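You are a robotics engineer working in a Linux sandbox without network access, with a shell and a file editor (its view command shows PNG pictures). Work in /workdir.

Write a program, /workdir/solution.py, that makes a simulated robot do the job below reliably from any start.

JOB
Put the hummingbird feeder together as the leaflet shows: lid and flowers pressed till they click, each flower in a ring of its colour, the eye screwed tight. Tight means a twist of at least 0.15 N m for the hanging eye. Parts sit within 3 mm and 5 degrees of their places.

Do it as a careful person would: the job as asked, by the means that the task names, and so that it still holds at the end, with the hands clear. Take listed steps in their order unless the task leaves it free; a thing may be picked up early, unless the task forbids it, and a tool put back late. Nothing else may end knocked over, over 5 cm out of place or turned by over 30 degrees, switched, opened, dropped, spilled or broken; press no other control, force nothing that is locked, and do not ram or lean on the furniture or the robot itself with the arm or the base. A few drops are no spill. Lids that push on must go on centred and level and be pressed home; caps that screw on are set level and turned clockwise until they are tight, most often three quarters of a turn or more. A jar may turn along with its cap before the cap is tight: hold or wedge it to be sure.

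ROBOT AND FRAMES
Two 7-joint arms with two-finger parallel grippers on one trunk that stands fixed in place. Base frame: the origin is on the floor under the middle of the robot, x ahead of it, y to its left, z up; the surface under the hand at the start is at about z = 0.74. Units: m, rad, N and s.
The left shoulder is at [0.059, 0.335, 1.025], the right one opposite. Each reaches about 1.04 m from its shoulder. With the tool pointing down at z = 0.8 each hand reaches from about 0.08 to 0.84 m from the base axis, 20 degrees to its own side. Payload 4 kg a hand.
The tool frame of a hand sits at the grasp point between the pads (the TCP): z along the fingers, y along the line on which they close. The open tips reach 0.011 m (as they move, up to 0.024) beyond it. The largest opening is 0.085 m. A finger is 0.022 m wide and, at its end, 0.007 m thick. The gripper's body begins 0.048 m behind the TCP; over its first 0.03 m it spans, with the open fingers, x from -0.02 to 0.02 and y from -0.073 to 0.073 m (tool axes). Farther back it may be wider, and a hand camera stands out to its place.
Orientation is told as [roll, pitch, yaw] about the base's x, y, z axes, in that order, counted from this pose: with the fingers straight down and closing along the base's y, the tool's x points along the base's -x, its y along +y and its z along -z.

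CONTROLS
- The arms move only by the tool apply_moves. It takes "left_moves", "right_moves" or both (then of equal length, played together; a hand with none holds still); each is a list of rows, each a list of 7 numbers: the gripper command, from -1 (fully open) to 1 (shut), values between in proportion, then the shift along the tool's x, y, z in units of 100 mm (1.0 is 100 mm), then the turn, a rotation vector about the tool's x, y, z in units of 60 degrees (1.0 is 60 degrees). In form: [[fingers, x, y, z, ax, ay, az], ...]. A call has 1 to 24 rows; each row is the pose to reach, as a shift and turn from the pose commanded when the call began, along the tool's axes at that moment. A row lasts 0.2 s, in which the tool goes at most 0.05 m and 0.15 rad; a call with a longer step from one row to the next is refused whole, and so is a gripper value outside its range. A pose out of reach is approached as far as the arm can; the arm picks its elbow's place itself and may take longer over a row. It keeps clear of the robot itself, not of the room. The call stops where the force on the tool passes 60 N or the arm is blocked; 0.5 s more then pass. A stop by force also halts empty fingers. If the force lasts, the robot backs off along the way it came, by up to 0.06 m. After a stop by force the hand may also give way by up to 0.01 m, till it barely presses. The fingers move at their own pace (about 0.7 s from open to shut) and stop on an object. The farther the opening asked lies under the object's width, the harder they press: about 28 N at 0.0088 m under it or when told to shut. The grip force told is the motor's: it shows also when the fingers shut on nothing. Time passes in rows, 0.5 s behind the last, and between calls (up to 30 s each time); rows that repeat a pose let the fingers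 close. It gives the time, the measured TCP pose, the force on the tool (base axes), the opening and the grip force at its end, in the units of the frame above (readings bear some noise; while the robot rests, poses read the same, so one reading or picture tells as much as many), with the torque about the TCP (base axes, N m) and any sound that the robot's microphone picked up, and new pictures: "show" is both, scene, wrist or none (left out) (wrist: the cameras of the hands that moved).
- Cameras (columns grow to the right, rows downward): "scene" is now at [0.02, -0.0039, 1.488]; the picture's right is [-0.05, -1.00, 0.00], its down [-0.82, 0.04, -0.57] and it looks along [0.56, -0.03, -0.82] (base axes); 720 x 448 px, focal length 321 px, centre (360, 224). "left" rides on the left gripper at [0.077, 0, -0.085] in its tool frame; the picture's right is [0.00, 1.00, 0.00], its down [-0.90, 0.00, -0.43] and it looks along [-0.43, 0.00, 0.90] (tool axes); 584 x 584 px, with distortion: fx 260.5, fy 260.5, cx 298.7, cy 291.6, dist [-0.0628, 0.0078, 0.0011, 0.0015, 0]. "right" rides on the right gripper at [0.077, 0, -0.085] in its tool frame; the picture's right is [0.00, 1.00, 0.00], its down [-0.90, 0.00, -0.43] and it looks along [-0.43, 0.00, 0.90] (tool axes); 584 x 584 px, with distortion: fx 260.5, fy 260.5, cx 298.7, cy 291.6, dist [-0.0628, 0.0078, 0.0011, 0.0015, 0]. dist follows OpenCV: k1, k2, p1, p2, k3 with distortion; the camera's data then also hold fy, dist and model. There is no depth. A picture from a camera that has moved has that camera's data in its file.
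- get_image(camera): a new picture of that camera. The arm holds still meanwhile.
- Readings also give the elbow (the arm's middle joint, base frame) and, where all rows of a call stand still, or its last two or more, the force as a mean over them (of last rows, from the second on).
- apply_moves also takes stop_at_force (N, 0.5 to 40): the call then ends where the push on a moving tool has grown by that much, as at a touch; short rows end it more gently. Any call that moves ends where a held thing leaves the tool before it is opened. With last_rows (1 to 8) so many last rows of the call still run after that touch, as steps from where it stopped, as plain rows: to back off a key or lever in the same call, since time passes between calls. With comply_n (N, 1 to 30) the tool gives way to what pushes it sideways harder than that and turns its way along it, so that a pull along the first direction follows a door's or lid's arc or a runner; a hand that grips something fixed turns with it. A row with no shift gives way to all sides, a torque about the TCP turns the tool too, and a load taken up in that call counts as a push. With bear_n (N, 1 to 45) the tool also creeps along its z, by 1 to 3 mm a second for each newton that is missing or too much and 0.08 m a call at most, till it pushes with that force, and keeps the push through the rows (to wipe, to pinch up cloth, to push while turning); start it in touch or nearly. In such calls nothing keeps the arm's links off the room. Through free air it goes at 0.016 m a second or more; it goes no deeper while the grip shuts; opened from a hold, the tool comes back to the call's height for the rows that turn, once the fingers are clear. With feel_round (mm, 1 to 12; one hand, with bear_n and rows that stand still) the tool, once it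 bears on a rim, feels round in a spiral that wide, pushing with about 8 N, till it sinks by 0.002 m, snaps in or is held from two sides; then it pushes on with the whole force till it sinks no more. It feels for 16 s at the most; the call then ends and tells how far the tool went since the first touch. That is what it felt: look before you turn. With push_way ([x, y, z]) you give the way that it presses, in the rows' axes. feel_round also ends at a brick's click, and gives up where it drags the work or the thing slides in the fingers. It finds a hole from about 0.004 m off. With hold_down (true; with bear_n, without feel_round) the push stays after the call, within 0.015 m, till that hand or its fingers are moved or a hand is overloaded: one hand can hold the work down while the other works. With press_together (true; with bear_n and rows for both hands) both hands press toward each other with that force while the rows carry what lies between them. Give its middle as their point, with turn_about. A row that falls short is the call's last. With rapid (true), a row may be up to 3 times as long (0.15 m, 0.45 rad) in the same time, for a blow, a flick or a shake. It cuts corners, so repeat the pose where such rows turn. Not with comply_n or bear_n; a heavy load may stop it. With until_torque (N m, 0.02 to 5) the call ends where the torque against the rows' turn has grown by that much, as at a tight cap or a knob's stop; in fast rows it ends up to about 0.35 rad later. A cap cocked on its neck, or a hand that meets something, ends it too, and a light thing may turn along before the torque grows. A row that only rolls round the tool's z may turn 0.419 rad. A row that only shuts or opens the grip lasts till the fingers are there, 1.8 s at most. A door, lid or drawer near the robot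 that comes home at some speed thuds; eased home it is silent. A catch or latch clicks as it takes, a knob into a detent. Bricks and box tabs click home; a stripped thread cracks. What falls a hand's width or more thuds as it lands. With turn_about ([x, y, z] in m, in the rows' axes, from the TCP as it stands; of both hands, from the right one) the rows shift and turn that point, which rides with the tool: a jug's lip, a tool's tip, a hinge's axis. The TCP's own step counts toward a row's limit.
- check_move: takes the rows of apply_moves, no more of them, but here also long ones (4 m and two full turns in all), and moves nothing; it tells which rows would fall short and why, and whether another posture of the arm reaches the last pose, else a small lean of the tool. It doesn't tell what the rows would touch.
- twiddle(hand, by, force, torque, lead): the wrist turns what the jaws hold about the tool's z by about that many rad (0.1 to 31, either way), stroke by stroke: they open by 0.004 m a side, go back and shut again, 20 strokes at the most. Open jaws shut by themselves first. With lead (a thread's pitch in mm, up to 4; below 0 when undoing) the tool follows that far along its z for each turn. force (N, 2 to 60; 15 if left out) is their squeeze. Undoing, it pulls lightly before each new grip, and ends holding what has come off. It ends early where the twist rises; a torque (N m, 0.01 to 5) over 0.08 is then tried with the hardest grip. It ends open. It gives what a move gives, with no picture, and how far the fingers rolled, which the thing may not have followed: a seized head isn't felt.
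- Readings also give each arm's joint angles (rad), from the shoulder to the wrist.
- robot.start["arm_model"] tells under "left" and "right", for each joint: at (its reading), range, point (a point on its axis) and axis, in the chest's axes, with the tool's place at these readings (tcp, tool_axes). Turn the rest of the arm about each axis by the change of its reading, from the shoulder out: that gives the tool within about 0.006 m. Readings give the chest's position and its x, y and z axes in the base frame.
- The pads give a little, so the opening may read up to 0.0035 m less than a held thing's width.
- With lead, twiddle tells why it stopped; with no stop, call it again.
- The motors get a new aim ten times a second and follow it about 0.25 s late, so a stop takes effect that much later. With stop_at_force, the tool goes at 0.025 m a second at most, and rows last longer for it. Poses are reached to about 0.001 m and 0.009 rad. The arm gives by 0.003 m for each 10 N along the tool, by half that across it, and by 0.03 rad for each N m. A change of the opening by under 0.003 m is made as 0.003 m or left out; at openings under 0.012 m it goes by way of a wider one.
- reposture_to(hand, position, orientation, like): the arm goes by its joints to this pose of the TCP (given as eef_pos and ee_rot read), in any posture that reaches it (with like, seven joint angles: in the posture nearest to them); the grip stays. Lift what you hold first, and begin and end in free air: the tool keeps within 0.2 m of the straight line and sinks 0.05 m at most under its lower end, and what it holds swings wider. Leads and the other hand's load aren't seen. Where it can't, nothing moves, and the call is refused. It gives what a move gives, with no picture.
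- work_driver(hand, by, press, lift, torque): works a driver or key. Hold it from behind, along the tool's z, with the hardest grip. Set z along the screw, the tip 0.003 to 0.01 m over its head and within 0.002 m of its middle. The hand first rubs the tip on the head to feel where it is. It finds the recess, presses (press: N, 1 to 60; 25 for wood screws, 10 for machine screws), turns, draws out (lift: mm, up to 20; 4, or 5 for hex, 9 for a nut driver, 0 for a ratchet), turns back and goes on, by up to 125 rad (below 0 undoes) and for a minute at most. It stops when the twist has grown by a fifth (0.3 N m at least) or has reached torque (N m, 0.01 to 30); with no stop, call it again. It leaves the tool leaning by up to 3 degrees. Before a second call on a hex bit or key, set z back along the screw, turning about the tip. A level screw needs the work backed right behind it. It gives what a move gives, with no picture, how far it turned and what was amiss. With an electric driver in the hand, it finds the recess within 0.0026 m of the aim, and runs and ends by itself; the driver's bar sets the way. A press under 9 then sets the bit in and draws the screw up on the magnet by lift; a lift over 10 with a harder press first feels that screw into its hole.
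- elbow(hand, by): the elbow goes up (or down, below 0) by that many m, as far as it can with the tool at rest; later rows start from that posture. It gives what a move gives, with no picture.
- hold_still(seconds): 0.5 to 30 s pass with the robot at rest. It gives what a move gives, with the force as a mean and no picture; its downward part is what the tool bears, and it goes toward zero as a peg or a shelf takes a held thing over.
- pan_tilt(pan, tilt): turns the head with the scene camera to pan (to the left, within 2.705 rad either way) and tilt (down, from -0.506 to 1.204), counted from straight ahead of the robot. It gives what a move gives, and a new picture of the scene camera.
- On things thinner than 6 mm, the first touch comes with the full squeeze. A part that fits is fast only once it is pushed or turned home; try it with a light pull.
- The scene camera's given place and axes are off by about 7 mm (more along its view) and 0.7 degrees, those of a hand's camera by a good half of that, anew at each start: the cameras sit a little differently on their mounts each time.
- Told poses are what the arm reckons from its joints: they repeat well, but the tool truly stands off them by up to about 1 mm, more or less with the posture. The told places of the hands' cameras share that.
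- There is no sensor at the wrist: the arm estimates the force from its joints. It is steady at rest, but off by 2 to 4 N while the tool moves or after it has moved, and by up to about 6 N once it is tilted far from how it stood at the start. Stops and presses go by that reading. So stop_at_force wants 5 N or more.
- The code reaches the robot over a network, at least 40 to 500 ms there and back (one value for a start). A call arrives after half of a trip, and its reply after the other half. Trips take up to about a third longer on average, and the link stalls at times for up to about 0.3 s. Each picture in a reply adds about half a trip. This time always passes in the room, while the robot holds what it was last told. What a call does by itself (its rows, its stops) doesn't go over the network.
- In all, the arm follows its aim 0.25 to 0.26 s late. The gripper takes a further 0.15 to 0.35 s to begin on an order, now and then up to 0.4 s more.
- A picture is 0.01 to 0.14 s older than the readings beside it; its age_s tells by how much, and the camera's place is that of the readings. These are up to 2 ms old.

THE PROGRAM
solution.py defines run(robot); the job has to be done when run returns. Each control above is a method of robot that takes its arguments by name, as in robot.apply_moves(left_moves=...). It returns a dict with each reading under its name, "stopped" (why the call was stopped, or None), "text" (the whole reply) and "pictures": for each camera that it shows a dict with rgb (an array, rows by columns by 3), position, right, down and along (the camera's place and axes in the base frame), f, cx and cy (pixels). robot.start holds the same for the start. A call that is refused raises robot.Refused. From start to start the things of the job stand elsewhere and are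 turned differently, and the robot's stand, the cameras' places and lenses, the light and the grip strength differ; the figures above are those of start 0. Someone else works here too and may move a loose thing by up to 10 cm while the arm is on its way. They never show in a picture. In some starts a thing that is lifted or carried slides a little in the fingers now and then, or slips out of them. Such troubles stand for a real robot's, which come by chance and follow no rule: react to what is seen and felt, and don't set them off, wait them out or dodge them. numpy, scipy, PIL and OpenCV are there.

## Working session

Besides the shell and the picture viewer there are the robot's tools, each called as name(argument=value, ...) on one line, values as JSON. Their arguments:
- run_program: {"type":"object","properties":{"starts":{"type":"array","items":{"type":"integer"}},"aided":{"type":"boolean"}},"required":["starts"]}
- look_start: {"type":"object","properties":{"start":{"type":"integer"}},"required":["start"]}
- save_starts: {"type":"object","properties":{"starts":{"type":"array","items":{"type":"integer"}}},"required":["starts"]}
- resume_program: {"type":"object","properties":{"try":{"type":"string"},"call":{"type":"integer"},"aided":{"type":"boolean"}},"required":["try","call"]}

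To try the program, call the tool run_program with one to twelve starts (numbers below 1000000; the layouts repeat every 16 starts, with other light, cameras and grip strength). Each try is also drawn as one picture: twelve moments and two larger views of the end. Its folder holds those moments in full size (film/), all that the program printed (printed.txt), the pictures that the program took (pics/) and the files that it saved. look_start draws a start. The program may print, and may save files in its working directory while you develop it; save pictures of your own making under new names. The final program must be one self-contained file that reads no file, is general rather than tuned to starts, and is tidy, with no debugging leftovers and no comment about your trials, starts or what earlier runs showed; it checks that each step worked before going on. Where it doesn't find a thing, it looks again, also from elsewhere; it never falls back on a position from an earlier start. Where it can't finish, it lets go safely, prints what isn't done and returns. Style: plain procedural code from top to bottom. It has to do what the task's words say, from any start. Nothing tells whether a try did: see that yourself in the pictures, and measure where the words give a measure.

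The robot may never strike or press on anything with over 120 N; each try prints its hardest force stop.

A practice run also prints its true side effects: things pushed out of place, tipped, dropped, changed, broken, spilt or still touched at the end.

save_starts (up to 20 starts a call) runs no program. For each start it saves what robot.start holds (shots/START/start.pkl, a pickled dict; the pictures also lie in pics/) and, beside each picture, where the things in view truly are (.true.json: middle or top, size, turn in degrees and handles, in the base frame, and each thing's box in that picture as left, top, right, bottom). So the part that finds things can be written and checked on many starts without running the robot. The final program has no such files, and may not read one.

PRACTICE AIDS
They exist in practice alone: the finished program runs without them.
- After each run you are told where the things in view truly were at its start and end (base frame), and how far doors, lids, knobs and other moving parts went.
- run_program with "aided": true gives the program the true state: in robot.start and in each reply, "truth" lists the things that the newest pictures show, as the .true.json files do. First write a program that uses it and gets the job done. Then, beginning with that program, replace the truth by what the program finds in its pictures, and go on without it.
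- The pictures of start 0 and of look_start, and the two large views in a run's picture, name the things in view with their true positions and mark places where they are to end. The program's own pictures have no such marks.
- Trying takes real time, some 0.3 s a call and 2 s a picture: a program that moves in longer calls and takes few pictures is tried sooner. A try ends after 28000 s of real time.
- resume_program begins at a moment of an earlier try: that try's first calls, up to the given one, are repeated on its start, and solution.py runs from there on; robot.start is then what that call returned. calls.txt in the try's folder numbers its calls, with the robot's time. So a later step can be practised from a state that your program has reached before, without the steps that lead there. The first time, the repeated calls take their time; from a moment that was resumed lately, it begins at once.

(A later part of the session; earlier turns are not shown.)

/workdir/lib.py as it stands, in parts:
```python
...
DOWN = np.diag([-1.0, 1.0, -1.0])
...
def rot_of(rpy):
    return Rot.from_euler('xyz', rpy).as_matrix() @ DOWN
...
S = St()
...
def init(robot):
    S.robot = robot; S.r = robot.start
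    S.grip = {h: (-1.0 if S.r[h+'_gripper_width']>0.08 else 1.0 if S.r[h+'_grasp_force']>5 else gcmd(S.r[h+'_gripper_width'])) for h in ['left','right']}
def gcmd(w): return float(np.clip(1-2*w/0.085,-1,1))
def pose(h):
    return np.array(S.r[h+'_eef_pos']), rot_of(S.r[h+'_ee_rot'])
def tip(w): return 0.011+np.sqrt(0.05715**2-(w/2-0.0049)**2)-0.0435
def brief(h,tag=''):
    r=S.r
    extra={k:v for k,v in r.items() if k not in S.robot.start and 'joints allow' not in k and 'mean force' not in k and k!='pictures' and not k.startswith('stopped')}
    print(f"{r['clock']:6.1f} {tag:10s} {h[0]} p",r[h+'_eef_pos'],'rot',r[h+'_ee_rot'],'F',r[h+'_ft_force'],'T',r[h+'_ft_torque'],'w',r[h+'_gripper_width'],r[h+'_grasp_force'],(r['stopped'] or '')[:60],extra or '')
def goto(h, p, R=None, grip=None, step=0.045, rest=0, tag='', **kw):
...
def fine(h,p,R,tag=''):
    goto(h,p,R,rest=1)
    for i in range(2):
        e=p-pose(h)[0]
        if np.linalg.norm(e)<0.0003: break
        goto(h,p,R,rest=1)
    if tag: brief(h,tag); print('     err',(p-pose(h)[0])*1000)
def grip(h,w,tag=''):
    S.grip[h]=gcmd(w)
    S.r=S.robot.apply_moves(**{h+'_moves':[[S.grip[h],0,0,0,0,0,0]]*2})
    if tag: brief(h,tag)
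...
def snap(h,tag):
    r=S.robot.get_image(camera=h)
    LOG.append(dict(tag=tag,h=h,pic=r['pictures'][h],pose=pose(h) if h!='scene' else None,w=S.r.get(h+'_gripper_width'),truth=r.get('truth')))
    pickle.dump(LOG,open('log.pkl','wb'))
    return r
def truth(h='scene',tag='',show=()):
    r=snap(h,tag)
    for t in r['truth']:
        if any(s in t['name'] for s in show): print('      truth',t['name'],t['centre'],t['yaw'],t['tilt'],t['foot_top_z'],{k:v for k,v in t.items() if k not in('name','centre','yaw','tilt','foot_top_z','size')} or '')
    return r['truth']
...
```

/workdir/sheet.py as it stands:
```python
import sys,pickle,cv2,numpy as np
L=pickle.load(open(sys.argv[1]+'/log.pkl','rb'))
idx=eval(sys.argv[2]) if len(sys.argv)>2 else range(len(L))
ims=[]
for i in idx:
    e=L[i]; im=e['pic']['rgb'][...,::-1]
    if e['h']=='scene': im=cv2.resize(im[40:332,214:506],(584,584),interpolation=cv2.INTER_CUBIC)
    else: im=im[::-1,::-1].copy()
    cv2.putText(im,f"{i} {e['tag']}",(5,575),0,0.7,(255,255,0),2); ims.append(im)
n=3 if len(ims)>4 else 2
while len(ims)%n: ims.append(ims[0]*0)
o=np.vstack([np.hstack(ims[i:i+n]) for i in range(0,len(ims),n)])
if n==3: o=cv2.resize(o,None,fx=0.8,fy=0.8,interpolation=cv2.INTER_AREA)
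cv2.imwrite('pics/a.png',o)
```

resume_program(try="runs/010_start11", call=90, aided=true)

```text
start 11: the program ran to its end; ended at 213 s after 51 calls; force stops 0; side effects: none; picture: runs/011_start11/film.png
truly, at the start (base frame, m): feeder dish middle [0.438, -0.022, 0.8], turned -72.0 degrees; perch ring middle [0.489, -0.25, 0.746], turned 99.0 degrees; spacer tube middle [0.613, -0.049, 0.757], turned 5.0 degrees; ant moat middle [0.747, -0.043, 0.752], turned 101.0 degrees; red feeder lid middle [0.506, 0.19, 0.752], turned 179.0 degrees; yellow feeder flower middle [0.678, 0.372, 0.752], turned 70.0 degrees; white feeder flower middle [0.575, 0.346, 0.752], turned -176.0 degrees; yellow feeder flower middle [0.617, 0.0, 0.752], turned -55.0 degrees; white feeder flower middle [0.802, 0.231, 0.752], turned -22.0 degrees; yellow feeder flower middle [0.688, 0.058, 0.752], turned 65.0 degrees; white feeder flower middle [0.677, -0.001, 0.752], turned 152.0 degrees; hanging eye middle [0.763, -0.218, 0.749], turned 105.0 degrees; flower rack middle [0.71, 0.17, 0.748], turned -90.0 degrees; thumb nut middle [0.6, -0.5, 0.747], turned -90.0 degrees; lamp crown middle [0.5, -0.525, 0.776], turned -90.0 degrees
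truly, at the end (base frame, m): feeder dish middle [0.435, -0.022, 0.8], turned -67.0 degrees; perch ring middle [0.434, -0.022, 0.782], turned 94.0 degrees; spacer tube middle [0.435, -0.022, 0.808], turned 9.0 degrees; ant moat middle [0.435, -0.023, 0.837], turned 102.0 degrees; red feeder lid middle [0.435, -0.022, 0.778], turned -176.0 degrees; yellow feeder flower middle [0.678, 0.372, 0.752], turned 70.0 degrees; white feeder flower middle [0.575, 0.346, 0.752], turned -176.0 degrees; yellow feeder flower middle [0.617, 0.0, 0.752], turned -55.0 degrees; white feeder flower middle [0.802, 0.231, 0.752], turned -22.0 degrees; yellow feeder flower middle [0.688, 0.058, 0.752], turned 65.0 degrees; white feeder flower middle [0.677, -0.001, 0.752], turned 152.0 degrees; hanging eye middle [0.738, -0.034, 0.749], turned 74.0 degrees; lamp crown middle [0.5, -0.525, 0.776], turned -90.0 degrees; thumb nut middle [0.6, -0.5, 0.747], turned -90.0 degrees; thumb nut middle [0.6, -0.57, 0.747], turned -90.0 degrees; sooty cracked globe middle [0.71, -0.56, 0.795], turned -90.0 degrees
 truth ant moat [0.435, -0.023, 0.837] 102.0 0 [0.825, 0.849] 
 184.2 at         r p [0.7459, -0.2224, 0.7704] rot [0.003, -0.099, 0.259] F [0.6, -1.9, -3.9] T [0.47, 0.24, 0.12] w 0.0496 0.0  
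     err [-0.5263 -0.323   0.0006]
 185.9 shut       r p [0.7459, -0.2225, 0.7704] rot [0.003, -0.099, 0.259] F [0.7, -1.8, -3.7] T [0.43, 0.28, 0.11] w 0.0261 41.6  
[[ 0.0028 -0.4015 -0.9159]
 [ 1.      0.0036  0.0015]
 [ 0.0027 -0.9159  0.4015]] [ 0.006  -0.0001  0.0136]
 187.7 lift       r p [0.7449, -0.2215, 0.9713] rot [0.005, -0.098, 0.259] F [0.5, 0.5, -3.9] T [0.03, 0.4, -0.03] w 0.0261 42.1  
      truth hanging eye [0.763, -0.216, 0.949] 105.0 108 [0.929, 0.97] 
 190.6 offer      r p [0.6504, -0.1, 0.9521] rot [0.217, -0.675, 0.882] F [1.5, -0.1, -3.8] T [0.52, 0.26, 0.25] w 0.0261 42.1  {'right hand out of reach, approached as far as the arm can': 'row 8 (row 8: joint 7 at its end (1 is at the shoulder); short by 0.024 m and 0.14 rad)'}
[-0.37, 1.653, -2.229, 1.457, 1.614, 1.518, 3.058]
      truth hanging eye [0.663, -0.076, 0.944] 149.0 75 [0.923, 0.966] 
 194.0 taker      l p [0.5802, 0.0811, 0.9989] rot [-0.874, 0.004, 0.002] F [-1.2, -0.1, -1.3] T [-0.19, -0.16, 0.35] w 0.0252 0.0  
[-0.59, 1.107, -1.412, 1.45, 0.354, 0.922, 2.623]
      truth hanging eye [0.663, -0.076, 0.944] 149.0 75 [0.923, 0.966] 
      truth hanging eye [0.663, -0.076, 0.944] 149.0 75 [0.923, 0.966] 
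 199.2 at         l p [0.58, 0.0361, 0.9601] rot [-0.874, -0.002, -0.005] F [-2.6, 0.6, 0.5] T [-0.1, -0.16, 0.44] w 0.0252 0.1  
     err [ 0.     -0.4026 -0.1464]
 201.5 shut       l p [0.5799, 0.0361, 0.96] rot [-0.874, -0.002, -0.005] F [-2.6, 0.5, 0.4] T [-0.12, -0.19, 0.43] w 0.0 32.5  
 201.5            r p [0.6502, -0.0999, 0.9521] rot [0.217, -0.675, 0.882] F [1.2, -0.5, -2.5] T [0.45, 0.28, 0.24] w 0.0261 41.8  
 203.0 open       r p [0.6502, -0.0999, 0.9522] rot [0.217, -0.675, 0.882] F [1.2, -0.5, -1.8] T [0.47, 0.27, 0.25] w 0.0447 0.1  {'heard': 'thud'}
 203.0            l p [0.5799, 0.0361, 0.96] rot [-0.874, -0.002, -0.005] F [-2.6, 0.6, 0.4] T [-0.1, -0.16, 0.45] w 0.0 32.0  {'heard': 'thud'}
      truth hanging eye [0.738, -0.034, 0.749] 74.0 108 [0.727, 0.771] 
 212.6 over       l p [0.4368, -0.0219, 0.9112] rot [-0.002, -0.002, 0.002] F [-0.4, -0.5, -0.1] T [0.11, -0.02, 0.09] w 0.0 32.2  
     err [ 0.2    -0.1     0.3996]
      truth feeder dish [0.435, -0.022, 0.8] -67.0 0 [0.74, 0.86] 
      truth hanging eye [0.738, -0.034, 0.749] 74.0 108 [0.727, 0.771]
```

```bash
cd /workdir; cat > solution.py <<'EOF'
exec(open('/workdir/lib.py').read())
import time
def run(robot):
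    init(robot)
    h='left'
    p,R=pose(h); p=p.copy()
    def go(q,R2,n=None,rest=0,tag='',**kw):
        nonlocal p,R
        d=R.T@(q-p); rv=Rot.from_matrix(R.T@R2).as_rotvec()
        n=n or max(1,int(np.ceil(max(np.linalg.norm(d)/0.045,np.linalg.norm(rv)/0.14))))
        rows=[[-1.0,*(d*min(i+1,n)/n*10),*(rv*min(i+1,n)/n/np.radians(60))] for i in range(n+rest)]
        S.r=robot.apply_moves(left_moves=[[float(x) for x in r] for r in rows],**kw)
        p,R=q.copy(),R2
        a,b=pose(h)
        print(tag,((a-p)*1000).round(1),(Rot.from_matrix(b@R.T).as_rotvec()*1000).round(0),S.r['left_ft_force'],S.r['clock'])
    go(np.array([0.45,0.1,0.95]),rot_of([0,0.4,1.5]),tag='far')
    for k in range(3): go(p,R,tag='still')
    for k in range(4): go(p+[0.0005,0,0],R,tag='x.5')
    for k in range(4): go(p+[0,0.001,0],R,tag='y1')
    for k in range(4): go(p+[0,0,-0.002],R,tag='z2')
    for k in range(3): go(p+[0,0,-0.01],R,n=5,tag='z10 slow')
    for k in range(3): go(p+[0,0,0.01],R,tag='z10')
    for k in range(3):
        go(p+[0,0,0.02],R,tag='up'); go(p+[0,0,-0.02],R,n=10,tag='down',stop_at_force=6)
    for k in range(3):
        go(p+[0,0,0.02],R,tag='up',rest=3); go(p+[0,0,-0.02],R,n=10,tag='down',rest=3)
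    t=time.time()
    r=robot.check_move(left_moves=[[-1,0,0,1,0,0,0],[-1,0,0,1,0,0,-2.5]]); print(time.time()-t,r)
    r=robot.check_move(left_moves=[[-1,0,0,1,0,0,0],[-1,0,0,1,0,0,2.9],[-1,0,0,1,0,0,4.5]]); print(time.time()-t,r)
    r=robot.check_move(left_moves=[[-1,0,0,1,0,0,0],[-1,0,0,8,0,0,0]]); print(time.time()-t,r)
    t=time.time(); robot.hold_still(seconds=10); print(time.time()-t)
    t=time.time(); robot.get_image(camera='left'); print(time.time()-t)
EOF
```

```text
(no output)
```

run_program(starts=[11])

```text
start 11: the program ran to its end; ended at 62 s after 39 calls; force stops 0; side effects: none; picture: runs/012_start11/film.png
truly, at the start (base frame, m): feeder dish middle [0.438, -0.022, 0.8], turned -72.0 degrees; perch ring middle [0.489, -0.25, 0.746], turned 99.0 degrees; spacer tube middle [0.613, -0.049, 0.757], turned 5.0 degrees; ant moat middle [0.747, -0.043, 0.752], turned 101.0 degrees; red feeder lid middle [0.506, 0.19, 0.752], turned 179.0 degrees; yellow feeder flower middle [0.678, 0.372, 0.752], turned 70.0 degrees; white feeder flower middle [0.575, 0.346, 0.752], turned -176.0 degrees; yellow feeder flower middle [0.617, 0.0, 0.752], turned -55.0 degrees; white feeder flower middle [0.802, 0.231, 0.752], turned -22.0 degrees; yellow feeder flower middle [0.688, 0.058, 0.752], turned 65.0 degrees; white feeder flower middle [0.677, -0.001, 0.752], turned 152.0 degrees; hanging eye middle [0.763, -0.218, 0.749], turned 105.0 degrees; flower rack middle [0.71, 0.17, 0.748], turned -90.0 degrees; thumb nut middle [0.6, -0.5, 0.747], turned -90.0 degrees; lamp crown middle [0.5, -0.525, 0.776], turned -90.0 degrees
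truly, at the end (base frame, m): feeder dish middle [0.438, -0.022, 0.8], turned -72.0 degrees; perch ring middle [0.489, -0.25, 0.746], turned 99.0 degrees; spacer tube middle [0.613, -0.049, 0.757], turned 5.0 degrees; ant moat middle [0.747, -0.043, 0.752], turned 101.0 degrees; red feeder lid middle [0.506, 0.19, 0.752], turned 179.0 degrees; yellow feeder flower middle [0.678, 0.372, 0.752], turned 70.0 degrees; white feeder flower middle [0.575, 0.346, 0.752], turned -176.0 degrees; yellow feeder flower middle [0.617, 0.0, 0.752], turned -55.0 degrees; white feeder flower middle [0.802, 0.231, 0.752], turned -22.0 degrees; yellow feeder flower middle [0.688, 0.058, 0.752], turned 65.0 degrees; white feeder flower middle [0.677, -0.001, 0.752], turned 152.0 degrees; hanging eye middle [0.763, -0.218, 0.749], turned 105.0 degrees; flower rack middle [0.71, 0.17, 0.748], turned -90.0 degrees; thumb nut middle [0.6, -0.5, 0.747], turned -90.0 degrees; lamp crown middle [0.5, -0.525, 0.776], turned -90.0 degrees
1] [-1.  2. -3.] [0.4, -0.4, 0.9] 9.6
y1 [ 0.7 -0.2  0. ] [-3.  2. -3.] [0.3, -0.4, 0.7] 10.5
y1 [-0.2  0.1  0. ] [-3.  1. -1.] [0.0, 0.0, 0.0] 11.4
y1 [0.2 0.1 0. ] [-3.  1. -1.] [-0.5, -0.6, -0.2] 12.3
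y1 [ 0.  -0.1  0.1] [-3.  1. -1.] [-0.7, -0.6, -0.1] 13.2
z2 [0.1 0.1 0.1] [-3.  2. -4.] [-1.4, -0.2, -0.4] 14.1
z2 [ 0.  -0.1  0.1] [-1.  2. -4.] [-1.7, -0.4, -0.4] 15.0
z2 [ 0.  -0.2  0.1] [-1.  2. -4.] [-1.6, -1.1, 0.2] 16.1
z2 [ 0.2 -0.1  0.1] [-1.  2. -4.] [-1.5, -1.7, 0.0] 17.2
z10 slow [ 0.4 -0.   0.3] [-1.  2. -4.] [-0.6, -0.1, 0.3] 18.9
z10 slow [0.5 0.2 0.2] [-1.  2. -4.] [-0.7, -1.0, -0.1] 20.6
z10 slow [ 0.2 -0.5 -0.3] [-3.  2. -2.] [-1.0, -0.6, -1.4] 22.3
z10 [ 0.1 -0.2  0.6] [-2.  0. -2.] [-0.3, -0.8, -0.5] 23.2
z10 [-0.3 -0.4  0.6] [-1.  0. -1.] [-0.9, -0.4, 0.3] 24.2
z10 [-0.1 -0.6  0.3] [-1.  0. -1.] [-0.7, -0.5, -0.5] 25.1
up [-0.5 -0.4  0.4] [-1.  0. -3.] [-1.3, -0.3, -0.4] 26.0
down [ 0.  -0.6  0.3] [-1.  2. -4.] [-1.0, -0.4, -0.3] 28.8
up [-0.2 -0.2  0.8] [-1.  0. -3.] [-0.6, -0.4, 0.5] 29.7
down [ 0.1 -0.3  0.2] [-1.  2. -4.] [-0.5, -0.1, 0.5] 32.4
up [-0.2 -0.2  0.9] [-1.  0. -3.] [0.5, 0.0, -1.3] 33.4
down [-0.2 -0.5  0.5] [-1.  2. -4.] [-0.1, -0.2, -0.8] 36.2
up [-0.3 -0.2  0.2] [-1.  0. -3.] [-1.7, -0.2, 0.0] 37.7
down [ 0.  -0.5  0.1] [-1.  2. -4.] [-1.0, -1.7, -0.1] 41.0
up [ 0.1 -0.2  0. ] [-1.  2. -4.] [-1.4, -1.0, 0.4] 42.5
down [-0.3 -0.4  0.5] [-1.  2. -4.] [-0.6, -0.5, 0.0] 45.8
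up [-0.2 -0.4  0.5] [-1.  0. -3.] [-1.1, 0.1, -0.2] 47.3
down [ 0.1 -0.1  0.6] [-1.  2. -4.] [-0.7, 0.0, 0.3] 50.6
0.342592716217041 {'stopped': None, 'text': 'every row is in reach', 'every row is in reach': '', 'pictures': {}}
0.8737211227416992 {'stopped': None, 'text': 'left hand would fall short: row 3 (row 3: joint 7 at its end (1 is at the shoulder); short by 0.0 m and 1.693 rad; another posture of the arm reaches the last pose)', 'left hand would fall short': 'row 3 (row 3: joint 7 at its end (1 is at the shoulder); short by 0.0 m and 1.693 rad; another posture of the arm reaches the last pose)', 'pictures': {}}
1.4732677936553955 {'stopped': None, 'text': 'left hand would fall short: row 2 (row 2: joint 2 at its end (1 is at the shoulder); short by 0.058 m and 0.0 rad; no clear posture reaches the last pose from here)', 'left hand would fall short': 'row 2 (row 2: joint 2 at its end (1 is at the shoulder); short by 0.058 m and 0.0 rad; no clear posture reaches the last pose from here)', 'pictures': {}}
3.478405475616455
0.9716525077819824
```

```bash
cd /workdir; cat > solution.py <<'EOF'
exec(open('/workdir/lib.py').read())
def run(robot):
    init(robot)
    h='right'
    p,R=pose(h)
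    RE=np.array([[0,-0.4015,-0.9159],[1,0,0],[0,-0.9159,0.4015]]); pE=np.array([0.006,0,0.0136])
    th=np.radians(50); u2=np.array([0,np.sin(th),np.cos(th)]); a2=np.array([-1.,0,0]); E2=np.column_stack([a2,np.cross(u2,a2),u2])
    H=np.array([0.58,-0.0,0.93])
    R1=E2@RE.T; p1=H-R1@pE
    for yaw in [-1.3,-2.8,-4.3]:
        goto(h,[0.6,-0.1,0.97],rot_of([0,0,yaw]))
    goto(h,p1,R1,tag='offer')
    print(S.r['right_joint angles'])
    truth(h,'offer',['eye'])
    # taker
    z=-u2; x=np.array([-1.,0,0]); R2=np.column_stack([x,np.cross(z,x),z])
    p2=H+u2*(0.024+tip(0.005))
    goto('left',p2+0.06*u2,R2,grip=gcmd(0.025),tag='taker')
    print(S.r['left_joint angles'])
    goto('left',p2+0.04*u2,R2,rest=1)
    truth('left','taker',['eye'])
    truth('scene','taker',['eye'])
    fine('left',p2,R2,'at')
    snap('left','at'); snap('right','at')
    grip('left',0,'shut'); brief('right')
    grip('right',0.045,'open'); brief('left')
    goto('right',p1-R1[:,2]*0.08,R1)
    truth('left','taken',['eye'])
    goto('right',[0.45,-0.3,1.0],rot_of([0,0,-4.0]))
    goto('left',[0.435,-0.022,0.865+0.024+tip(0.005)+0.03],DOWN)
    fine('left',np.array([0.435,-0.022,0.865+0.024+tip(0.005)]),DOWN,'over')
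    truth('left','over',['eye','dish'])
EOF
sed -n 112,124p runs/011_start11/calls.txt; grep -E "shut|lift" runs/011_start11/printed.txt | cut -c1-30
```

```text
112 179.0 s apply_moves
113 180.6 s apply_moves
114 180.8 s get_image
115 182.0 s apply_moves
116 183.2 s apply_moves
117 184.2 s apply_moves
118 185.9 s apply_moves
119 187.7 s apply_moves
120 187.9 s get_image
121 190.6 s apply_moves
122 190.8 s get_image
123 194.0 s apply_moves
124 195.2 s apply_moves
 142.6 shut       r p [0.7437,
 144.1 lift       r p [0.7431,
 185.9 shut       r p [0.7459,
 187.7 lift       r p [0.7449,
 201.5 shut       l p [0.5799,
```

resume_program(try="runs/011_start11", call=119, aided=true)

```text
start 11: the program ran to its end; ended at 222 s after 24 calls; force stops 0; side effects: hum eye is still touched; picture: runs/013_start11/film.png
truly, at the start (base frame, m): feeder dish middle [0.438, -0.022, 0.8], turned -72.0 degrees; perch ring middle [0.489, -0.25, 0.746], turned 99.0 degrees; spacer tube middle [0.613, -0.049, 0.757], turned 5.0 degrees; ant moat middle [0.747, -0.043, 0.752], turned 101.0 degrees; red feeder lid middle [0.506, 0.19, 0.752], turned 179.0 degrees; yellow feeder flower middle [0.678, 0.372, 0.752], turned 70.0 degrees; white feeder flower middle [0.575, 0.346, 0.752], turned -176.0 degrees; yellow feeder flower middle [0.617, 0.0, 0.752], turned -55.0 degrees; white feeder flower middle [0.802, 0.231, 0.752], turned -22.0 degrees; yellow feeder flower middle [0.688, 0.058, 0.752], turned 65.0 degrees; white feeder flower middle [0.677, -0.001, 0.752], turned 152.0 degrees; hanging eye middle [0.763, -0.218, 0.749], turned 105.0 degrees; flower rack middle [0.71, 0.17, 0.748], turned -90.0 degrees; thumb nut middle [0.6, -0.5, 0.747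], turned -90.0 degrees; lamp crown middle [0.5, -0.525, 0.776], turned -90.0 degrees
truly, at the end (base frame, m): feeder dish middle [0.435, -0.022, 0.8], turned -67.0 degrees; perch ring middle [0.434, -0.022, 0.782], turned 94.0 degrees; spacer tube middle [0.435, -0.022, 0.808], turned 9.0 degrees; ant moat middle [0.435, -0.023, 0.837], turned 102.0 degrees; red feeder lid middle [0.435, -0.022, 0.778], turned -176.0 degrees; yellow feeder flower middle [0.678, 0.372, 0.752], turned 70.0 degrees; white feeder flower middle [0.575, 0.346, 0.752], turned -176.0 degrees; yellow feeder flower middle [0.617, 0.0, 0.752], turned -55.0 degrees; white feeder flower middle [0.802, 0.231, 0.752], turned -22.0 degrees; yellow feeder flower middle [0.688, 0.058, 0.752], turned 65.0 degrees; white feeder flower middle [0.677, -0.001, 0.752], turned 152.0 degrees; hanging eye middle [0.436, -0.022, 0.888], turned -180.0 degrees; lamp crown middle [0.5, -0.525, 0.776], turned -90.0 degrees; thumb nut middle [0.6, -0.5, 0.747], turned -90.0 degrees; flower rack middle [0.71, 0.17, 0.748], turned -90.0 degrees; thumb nut middle [0.6, -0.57, 0.747], turned -90.0 degrees
 199.4 offer      r p [0.5801, -0.01, 0.9418] rot [0.003, -1.114, 1.573] F [0.6, -1.0, -3.0] T [0.63, 0.14, 0.28] w 0.0261 41.8  
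[-0.201, 0.895, -0.482, 1.555, -1.002, 0.922, -0.955]
      truth hanging eye [0.58, 0.018, 0.945] -179.0 50 [0.92, 0.971] 
 202.8 taker      l p [0.5795, 0.0824, 0.9995] rot [-0.871, 0.005, 0.0] F [-0.7, 0.5, -0.9] T [-0.28, 0.04, 0.31] w 0.0252 0.1  
[-0.59, 1.105, -1.412, 1.449, 0.354, 0.929, 2.621]
      truth hanging eye [0.58, 0.018, 0.945] -179.0 50 [0.92, 0.971] 
      truth hanging eye [0.58, 0.018, 0.945] -179.0 50 [0.92, 0.971] 
 207.9 at         l p [0.5798, 0.0375, 0.9619] rot [-0.873, -0.005, -0.005] F [-1.1, -1.6, -1.1] T [-0.03, -0.26, 0.29] w 0.0252 0.0  
     err [ 0.2    -0.2706 -0.6608]
 210.2 shut       l p [0.58, 0.0376, 0.9621] rot [-0.88, 0.0, -0.002] F [-0.5, 0.1, -0.5] T [-0.29, -0.04, 0.33] w 0.0061 41.0  
 210.2            r p [0.5801, -0.0096, 0.9414] rot [-0.005, -1.113, 1.58] F [1.5, -1.0, -3.1] T [0.65, 0.19, 0.26] w 0.0261 42.1  
 211.7 open       r p [0.5802, -0.0096, 0.9415] rot [-0.007, -1.113, 1.58] F [1.5, -1.1, -0.9] T [0.53, 0.27, 0.33] w 0.0447 0.1  
 211.7            l p [0.5798, 0.0376, 0.9618] rot [-0.876, -0.005, -0.005] F [-1.0, -0.3, -0.7] T [-0.08, -0.13, 0.38] w 0.0055 40.3  
      truth hanging eye [0.58, 0.018, 0.945] 180.0 50 [0.92, 0.97] 
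 221.5 over       l p [0.4351, -0.0219, 0.9137] rot [-0.008, -0.005, 0.002] F [-1.4, -0.3, -0.5] T [0.14, -0.18, -0.02] w 0.0055 41.1  
     err [-0.1    -0.1    -0.1004]
      truth feeder dish [0.435, -0.022, 0.8] -67.0 0 [0.74, 0.86] 
      truth hanging eye [0.436, -0.022, 0.888] -180.0 1 [0.864, 0.912]
```

```bash
cd /workdir; d=$(ls -d runs/* | tail -1); python3 sheet.py $d; tail -3 $d/calls.txt
```

```text
141 220.4 s apply_moves
142 221.5 s apply_moves
143 221.7 s get_image
```

View /workdir/pics/a.png

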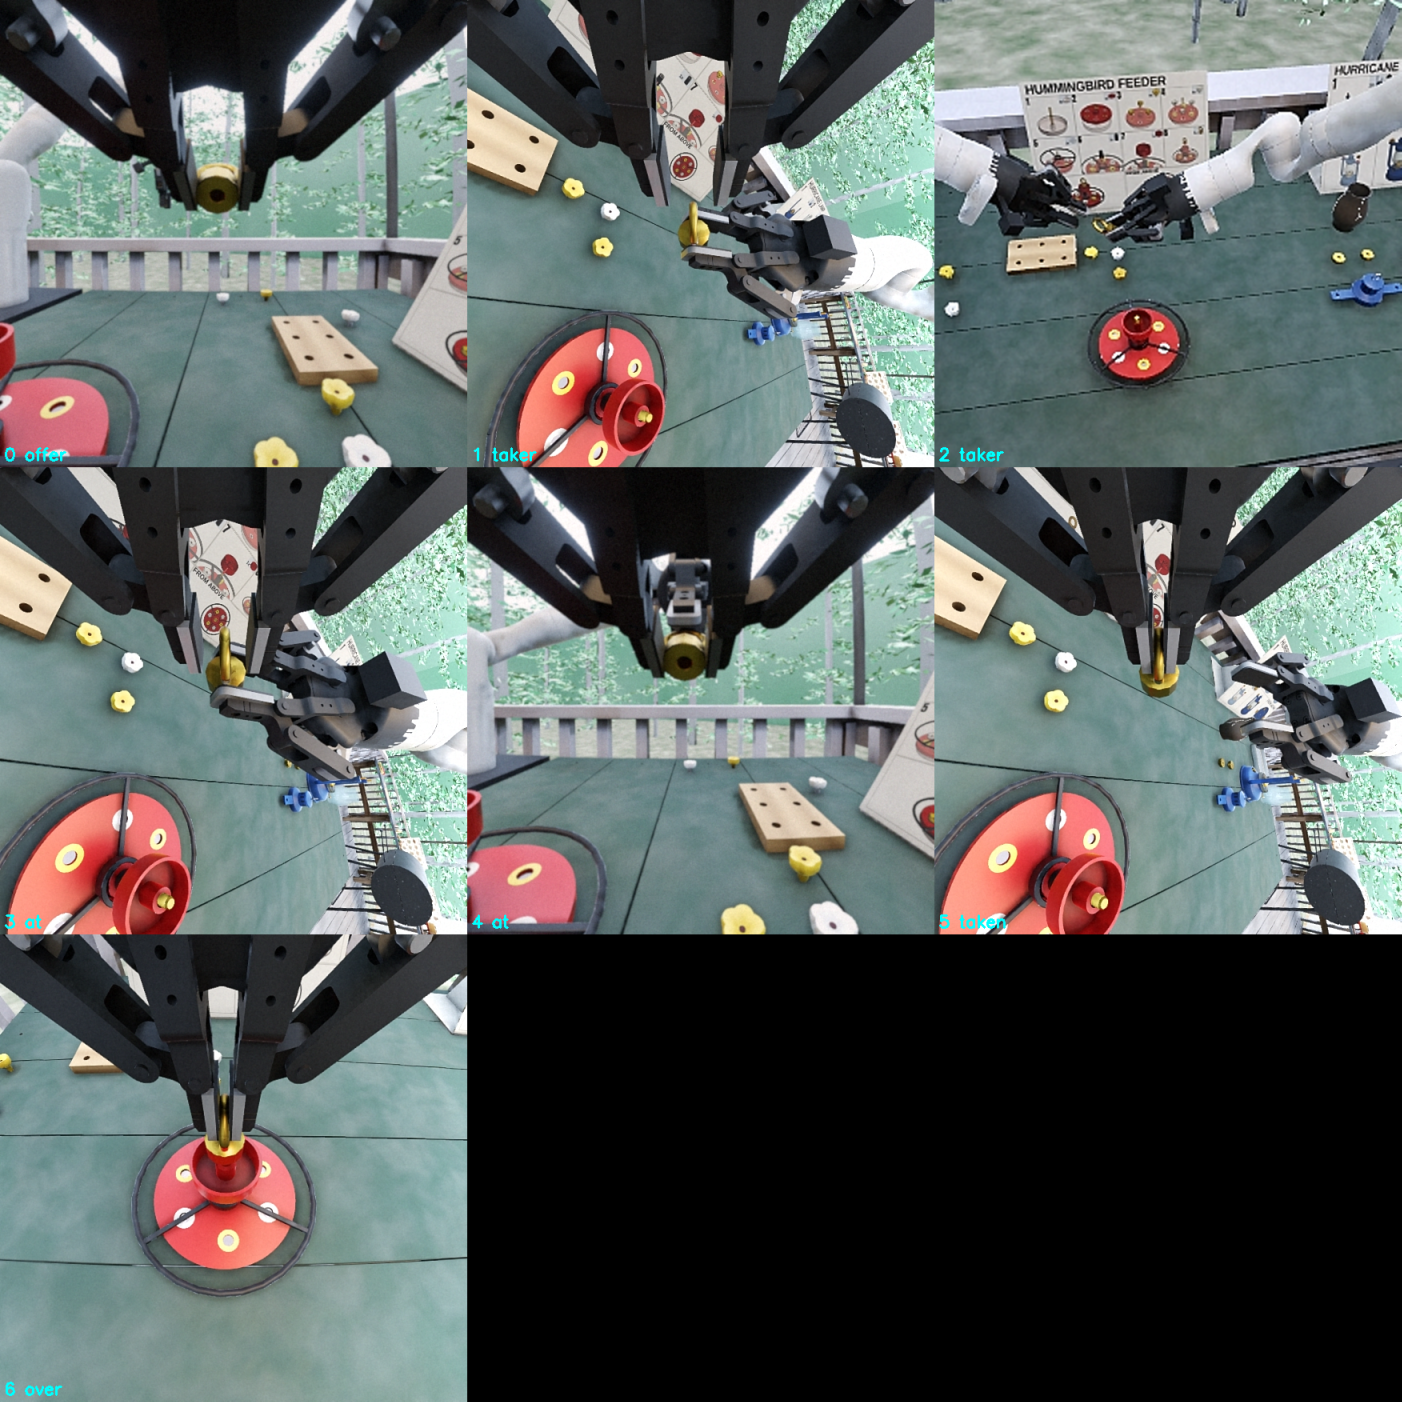

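```bash
cd /workdir; cat > solution.py <<'EOF'
exec(open('/workdir/lib.py').read())
def turn(h,ang,step=0.3,drop=0.0,tag='turn',**kw):
    n=int(np.ceil(abs(ang)/step))
    S.r=S.robot.apply_moves(**{h+'_moves':[[S.grip[h],0,0,float(drop*10*(i+1)/n),0,0,float(ang*(i+1)/n/np.radians(60))] for i in range(n)]},**kw)
    brief(h,tag)
def run(robot):
    init(robot)
    h='left'
    turn(h,-np.pi); turn(h,-np.pi/2)
    R=pose(h)[1]; R=rot_of([0,0,-np.pi/2])
    fine(h,np.array([0.435,-0.0215,0.9137]),R,'over')
    truth(h,'over',['eye','dish'])
    goto(h,pose(h)[0]-0.015*Z,R,step=0.0015,stop_at_force=5,tag='down')
    truth(h,'down',['eye','dish'])
    for rep in range(4):
        for k in range(3):
            turn(h,np.pi/3,bear_n=5,until_torque=0.25)
            truth(h,'turn',['eye','dish'])
            if S.r['stopped']: break
        if S.r['stopped']: break
        grip(h,0.045,'open')
        truth(h,'open',['eye','dish'])
        turn(h,-np.pi,0.4)
        grip(h,0,'shut')
    print(S.r['text'])
EOF
```

```text
(no output)
```

resume_program(try="runs/013_start11", call=142, aided=true)

```text
start 11: the program ran to its end; ended at 298 s after 48 calls; force stops 0; side effects: hum eye is still touched; picture: runs/014_start11/film.png
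truly, at the start (base frame, m): feeder dish middle [0.438, -0.022, 0.8], turned -72.0 degrees; perch ring middle [0.489, -0.25, 0.746], turned 99.0 degrees; spacer tube middle [0.613, -0.049, 0.757], turned 5.0 degrees; ant moat middle [0.747, -0.043, 0.752], turned 101.0 degrees; red feeder lid middle [0.506, 0.19, 0.752], turned 179.0 degrees; yellow feeder flower middle [0.678, 0.372, 0.752], turned 70.0 degrees; white feeder flower middle [0.575, 0.346, 0.752], turned -176.0 degrees; yellow feeder flower middle [0.617, 0.0, 0.752], turned -55.0 degrees; white feeder flower middle [0.802, 0.231, 0.752], turned -22.0 degrees; yellow feeder flower middle [0.688, 0.058, 0.752], turned 65.0 degrees; white feeder flower middle [0.677, -0.001, 0.752], turned 152.0 degrees; hanging eye middle [0.763, -0.218, 0.749], turned 105.0 degrees; flower rack middle [0.71, 0.17, 0.748], turned -90.0 degrees; thumb nut middle [0.6, -0.5, 0.747], turned -90.0 degrees; lamp crown middle [0.5, -0.525, 0.776], turned -90.0 degrees
truly, at the end (base frame, m): feeder dish middle [0.435, -0.022, 0.8], turned -69.0 degrees; perch ring middle [0.434, -0.021, 0.782], turned 92.0 degrees; spacer tube middle [0.436, -0.021, 0.808], turned 7.0 degrees; ant moat middle [0.435, -0.021, 0.837], turned 100.0 degrees; red feeder lid middle [0.435, -0.022, 0.778], turned -178.0 degrees; yellow feeder flower middle [0.678, 0.372, 0.752], turned 70.0 degrees; white feeder flower middle [0.575, 0.346, 0.752], turned -176.0 degrees; yellow feeder flower middle [0.617, 0.0, 0.752], turned -55.0 degrees; white feeder flower middle [0.802, 0.231, 0.752], turned -22.0 degrees; yellow feeder flower middle [0.688, 0.058, 0.752], turned 65.0 degrees; white feeder flower middle [0.677, -0.001, 0.752], turned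 152.0 degrees; hanging eye middle [0.435, -0.022, 0.878], turned 90.0 degrees; lamp crown middle [0.5, -0.525, 0.776], turned -90.0 degrees; thumb nut middle [0.6, -0.5, 0.747], turned -90.0 degrees; flower rack middle [0.71, 0.17, 0.748], turned -90.0 degrees; thumb nut middle [0.6, -0.57, 0.747], turned -90.0 degrees
0.4353, -0.0216, 0.893] rot [0.003, 0.005, -1.571] F [0.8, -0.5, -1.0] T [0.04, 0.19, 0.1] w 0.0447 0.0  
 281.3 shut       l p [0.4354, -0.0219, 0.8958] rot [0.005, 0.004, -1.571] F [-2.3, 0.5, 5.1] T [-0.11, -0.17, -0.08] w 0.0061 41.2  
 284.4 turn       l p [0.4359, -0.0222, 0.8957] rot [0.001, 0.004, -2.614] F [-0.5, 0.0, 4.8] T [-0.01, -0.04, 0.05] w 0.0061 41.3  
      truth feeder dish [0.436, -0.022, 0.8] -69.0 0 [0.74, 0.86] 
      truth hanging eye [0.435, -0.022, 0.878] -150.0 0 [0.854, 0.902] 
 287.0 turn       l p [0.4356, -0.0226, 0.8957] rot [-0.004, 0.005, 2.618] F [0.1, -0.2, 4.3] T [-0.19, 0.03, 0.06] w 0.0061 41.3  
      truth feeder dish [0.435, -0.022, 0.8] -69.0 0 [0.74, 0.86] 
      truth hanging eye [0.435, -0.022, 0.878] 150.0 0 [0.854, 0.901] 
 289.6 turn       l p [0.4353, -0.0228, 0.8955] rot [-0.003, 0.003, 1.569] F [-1.4, 0.0, 4.7] T [-0.16, 0.13, 0.04] w 0.0061 41.4  
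      truth feeder dish [0.436, -0.022, 0.8] -69.0 0 [0.74, 0.86] 
      truth hanging eye [0.436, -0.022, 0.878] 90.0 0 [0.854, 0.901] 
 292.1 open       l p [0.4353, -0.0228, 0.8955] rot [-0.003, 0.003, 1.569] F [-0.2, -0.2, -0.3] T [0.03, 0.02, 0.02] w 0.0447 0.0  
      truth feeder dish [0.436, -0.022, 0.8] -69.0 0 [0.74, 0.86] 
      truth hanging eye [0.436, -0.022, 0.878] 90.0 0 [0.854, 0.901] 
 295.9 turn       l p [0.4348, -0.0218, 0.8921] rot [0.005, 0.002, -1.565] F [-0.3, -1.2, -0.4] T [0.3, -0.09, -0.07] w 0.0447 0.1  
 297.9 shut       l p [0.4353, -0.0223, 0.8954] rot [0.006, -0.002, -1.569] F [-2.3, -0.5, 5.0] T [0.06, -0.13, -0.18] w 0.0061 41.4  
clock: 297.9
left_eef_pos: [0.4353, -0.0223, 0.8954]
left_ee_rot: [0.006, -0.002, -1.569]
left_ft_force: [-2.3, -0.5, 5.0]
left_mean force: [-1.46, -0.88, 2.8]
left_ft_torque: [0.06, -0.13, -0.18]
left_gripper_width: 0.0061
left_grasp_force: 41.4
left_joint angles: [1.435, 1.044, 1.468, 1.525, -1.042, 1.501, -1.527]
left_elbow: [0.1212, -0.0322, 1.231]
right_eef_pos: [0.4515, -0.3007, 0.9998]
right_ee_rot: [-0.003, -0.002, 2.289]
right_ft_force: [1.5, 0.5, -1.6]
right_mean force: [1.52, 0.45, -1.63]
right_ft_torque: [0.0, 0.49, 0.08]
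right_gripper_width: 0.0447
right_grasp_force: 0.0
right_joint angles: [-0.089, 0.257, -0.202, 1.721, 0.052, 1.168, -0.979]
right_elbow: [0.1648, -0.345, 1.4319]
left joints allow a turn about the tool's z of: [6.109, -1.571]
chest position: [-0.0001, -0.0002, 1.0248]
chest axes: [[1.0, 0.0, 0.0001], [0.0, 1.0, 0.0], [-0.0001, 0.0, 1.0]]
head pan, tilt: [-0.148, 0.958]
```

```bash
cd /workdir; d=$(ls -d runs/* | tail -1); grep -v -E "^(left|right|chest|head|clock)" $d/printed.txt | cut -c1-260; python3 sheet.py $d "[0,1,2,4,5,-1]"; tail -3 $d/calls.txt
```

```text
 224.9 turn       l p [0.4348, -0.0218, 0.9139] rot [0.0, 0.004, -3.134] F [-0.7, -1.0, -1.3] T [0.05, -0.11, 0.06] w 0.0055 40.5  
 227.0 turn       l p [0.4345, -0.0227, 0.9137] rot [0.005, -0.002, -1.569] F [-1.6, 0.4, -0.2] T [-0.08, -0.12, -0.05] w 0.0055 40.1  
 230.3 over       l p [0.4356, -0.0211, 0.9141] rot [-0.005, -0.002, -1.571] F [-2.2, -0.2, 0.2] T [-0.09, -0.24, -0.16] w 0.0055 41.2  
     err [-0.6 -0.4 -0.4]
      truth feeder dish [0.435, -0.022, 0.8] -67.0 0 [0.74, 0.86] 
      truth hanging eye [0.436, -0.021, 0.888] 90.0 0 [0.864, 0.912] 
 233.3 down       l p [0.4352, -0.0219, 0.9058] rot [0.0, 0.003, -1.57] F [-0.2, 0.2, 0.0] T [-0.04, 0.24, 0.19] w 0.0055 40.5 stopped in row 10 (left hand): the force on the tool changed 
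      truth feeder dish [0.435, -0.022, 0.8] -67.0 0 [0.74, 0.86] 
      truth hanging eye [0.435, -0.022, 0.88] 90.0 0 [0.856, 0.904] 
 236.0 turn       l p [0.4356, -0.0222, 0.9056] rot [0.0, 0.005, -2.62] F [-1.1, -0.2, 4.3] T [0.0, -0.05, 0.04] w 0.0055 40.7  
      truth feeder dish [0.435, -0.022, 0.8] -67.0 0 [0.74, 0.86] 
      truth hanging eye [0.435, -0.022, 0.88] 30.0 0 [0.856, 0.904] 
 239.4 turn       l p [0.4353, -0.0222, 0.9056] rot [-0.004, 0.007, 2.618] F [-0.6, 0.4, 5.9] T [-0.17, -0.04, 0.16] w 0.0055 41.1  
      truth feeder dish [0.435, -0.022, 0.8] -67.0 0 [0.74, 0.86] 
      truth hanging eye [0.435, -0.022, 0.88] -30.0 0 [0.856, 0.903] 
 242.0 turn       l p [0.4361, -0.0225, 0.9054] rot [-0.005, 0.003, 1.571] F [-0.3, -1.0, 2.0] T [-0.05, 0.01, 0.23] w 0.0055 40.6  
      truth feeder dish [0.436, -0.022, 0.8] -68.0 0 [0.74, 0.86] 
      truth hanging eye [0.436, -0.022, 0.879] -90.0 0 [0.856, 0.903] 
 244.1 open       l p [0.4351, -0.0217, 0.9025] rot [-0.007, -0.005, 1.571] F [-0.4, 0.2, -1.9] T [0.03, -0.01, 0.17] w 0.0447 0.1  
      truth feeder dish [0.436, -0.021, 0.8] -68.0 0 [0.74, 0.86] 
      truth hanging eye [0.436, -0.021, 0.88] -90.0 0 [0.856, 0.903] 
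 247.9 turn       l p [0.4344, -0.0217, 0.9015] rot [0.005, 0.005, -1.568] F [-1.1, 0.8, -1.0] T [-0.19, -0.14, 0.1] w 0.0447 0.0  
 249.8 shut       l p [0.4349, -0.0213, 0.9014] rot [0.005, 0.005, -1.571] F [-0.2, 0.9, -0.8] T [-0.25, -0.18, 0.12] w 0.0061 40.8  
 252.1 turn       l p [0.4355, -0.022, 0.901] rot [0.004, 0.005, -2.62] F [1.2, -0.9, 5.3] T [0.12, 0.0, 0.1] w 0.0061 41.5  
      truth feeder dish [0.435, -0.022, 0.8] -69.0 0 [0.74, 0.86] 
      truth hanging eye [0.435, -0.022, 0.879] -150.0 0 [0.856, 0.903] 
 254.7 turn       l p [0.4354, -0.0224, 0.9008] rot [-0.002, 0.007, 2.618] F [0.3, -0.7, 4.9] T [0.02, -0.09, 0.04] w 0.0061 40.4  
      truth feeder dish [0.435, -0.022, 0.8] -69.0 0 [0.74, 0.86] 
      truth hanging eye [0.435, -0.022, 0.879] 150.0 0 [0.855, 0.903] 
 257.3 turn       l p [0.435, -0.0228, 0.9007] rot [-0.005, 0.004, 1.571] F [-1.5, -0.9, 6.1] T [-0.06, -0.07, 0.1] w 0.0061 40.7  
      truth feeder dish [0.435, -0.022, 0.8] -69.0 0 [0.74, 0.86] 
      truth hanging eye [0.435, -0.022, 0.879] 90.0 0 [0.855, 0.903] 
 259.8 open       l p [0.435, -0.0227, 0.9007] rot [-0.003, 0.005, 1.571] F [-0.9, -0.8, -0.1] T [0.2, -0.19, 0.05] w 0.0447 0.1  
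      truth feeder dish [0.435, -0.022, 0.8] -69.0 0 [0.74, 0.86] 
      truth hanging eye [0.435, -0.022, 0.879] 90.0 0 [0.855, 0.903] 
 263.5 turn       l p [0.435, -0.022, 0.8974] rot [0.011, 0.007, -1.566] F [-1.6, 0.0, -0.5] T [0.03, -0.14, 0.08] w 0.0447 0.1  
 265.4 shut       l p [0.4353, -0.0216, 0.8969] rot [0.005, 0.007, -1.569] F [-2.0, -0.1, -0.7] T [0.14, -0.18, 0.07] w 0.0061 41.1  
 267.7 turn       l p [0.4357, -0.0219, 0.8967] rot [0.002, 0.009, -2.62] F [0.4, 0.5, 5.3] T [0.01, -0.14, 0.0] w 0.0061 41.4  
      truth feeder dish [0.435, -0.022, 0.8] -69.0 0 [0.74, 0.86] 
      truth hanging eye [0.435, -0.022, 0.879] 30.0 0 [0.855, 0.902] 
 270.4 turn       l p [0.4359, -0.0228, 0.8966] rot [-0.002, 0.007, 2.613] F [0.7, -0.6, 4.8] T [-0.16, -0.1, 0.06] w 0.0061 40.9  
      truth feeder dish [0.435, -0.022, 0.8] -69.0 0 [0.74, 0.86] 
      truth hanging eye [0.435, -0.022, 0.878] -30.0 0 [0.855, 0.902] 
 273.0 turn       l p [0.435, -0.0229, 0.8964] rot [-0.005, 0.005, 1.573] F [-2.2, 1.1, 5.6] T [-0.29, 0.01, 0.05] w 0.0061 40.9  
      truth feeder dish [0.435, -0.022, 0.8] -69.0 0 [0.74, 0.86] 
      truth hanging eye [0.435, -0.022, 0.878] -90.0 0 [0.855, 0.902] 
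 275.5 open       l p [0.435, -0.0228, 0.8965] rot [-0.003, 0.007, 1.569] F [-0.9, 0.8, -0.6] T [-0.13, -0.13, 0.09] w 0.0447 0.0  
      truth feeder dish [0.435, -0.022, 0.8] -69.0 0 [0.74, 0.86] 
      truth hanging eye [0.435, -0.022, 0.878] -90.0 0 [0.855, 0.902] 
 279.4 turn       l p [0.4353, -0.0216, 0.893] rot [0.003, 0.005, -1.571] F [0.8, -0.5, -1.0] T [0.04, 0.19, 0.1] w 0.0447 0.0  
 281.3 shut       l p [0.4354, -0.0219, 0.8958] rot [0.005, 0.004, -1.571] F [-2.3, 0.5, 5.1] T [-0.11, -0.17, -0.08] w 0.0061 41.2  
 284.4 turn       l p [0.4359, -0.0222, 0.8957] rot [0.001, 0.004, -2.614] F [-0.5, 0.0, 4.8] T [-0.01, -0.04, 0.05] w 0.0061 41.3  
      truth feeder dish [0.436, -0.022, 0.8] -69.0 0 [0.74, 0.86] 
      truth hanging eye [0.435, -0.022, 0.878] -150.0 0 [0.854, 0.902] 
 287.0 turn       l p [0.4356, -0.0226, 0.8957] rot [-0.004, 0.005, 2.618] F [0.1, -0.2, 4.3] T [-0.19, 0.03, 0.06] w 0.0061 41.3  
      truth feeder dish [0.435, -0.022, 0.8] -69.0 0 [0.74, 0.86] 
      truth hanging eye [0.435, -0.022, 0.878] 150.0 0 [0.854, 0.901] 
 289.6 turn       l p [0.4353, -0.0228, 0.8955] rot [-0.003, 0.003, 1.569] F [-1.4, 0.0, 4.7] T [-0.16, 0.13, 0.04] w 0.0061 41.4  
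      truth feeder dish [0.436, -0.022, 0.8] -69.0 0 [0.74, 0.86] 
      truth hanging eye [0.436, -0.022, 0.878] 90.0 0 [0.854, 0.901] 
 292.1 open       l p [0.4353, -0.0228, 0.8955] rot [-0.003, 0.003, 1.569] F [-0.2, -0.2, -0.3] T [0.03, 0.02, 0.02] w 0.0447 0.0  
      truth feeder dish [0.436, -0.022, 0.8] -69.0 0 [0.74, 0.86] 
      truth hanging eye [0.436, -0.022, 0.878] 90.0 0 [0.854, 0.901] 
 295.9 turn       l p [0.4348, -0.0218, 0.8921] rot [0.005, 0.002, -1.565] F [-0.3, -1.2, -0.4] T [0.3, -0.09, -0.07] w 0.0447 0.1  
 297.9 shut       l p [0.4353, -0.0223, 0.8954] rot [0.006, -0.002, -1.569] F [-2.3, -0.5, 5.0] T [0.06, -0.13, -0.18] w 0.0061 41.4  
188 292.3 s get_image
189 295.9 s apply_moves
190 297.9 s apply_moves
```

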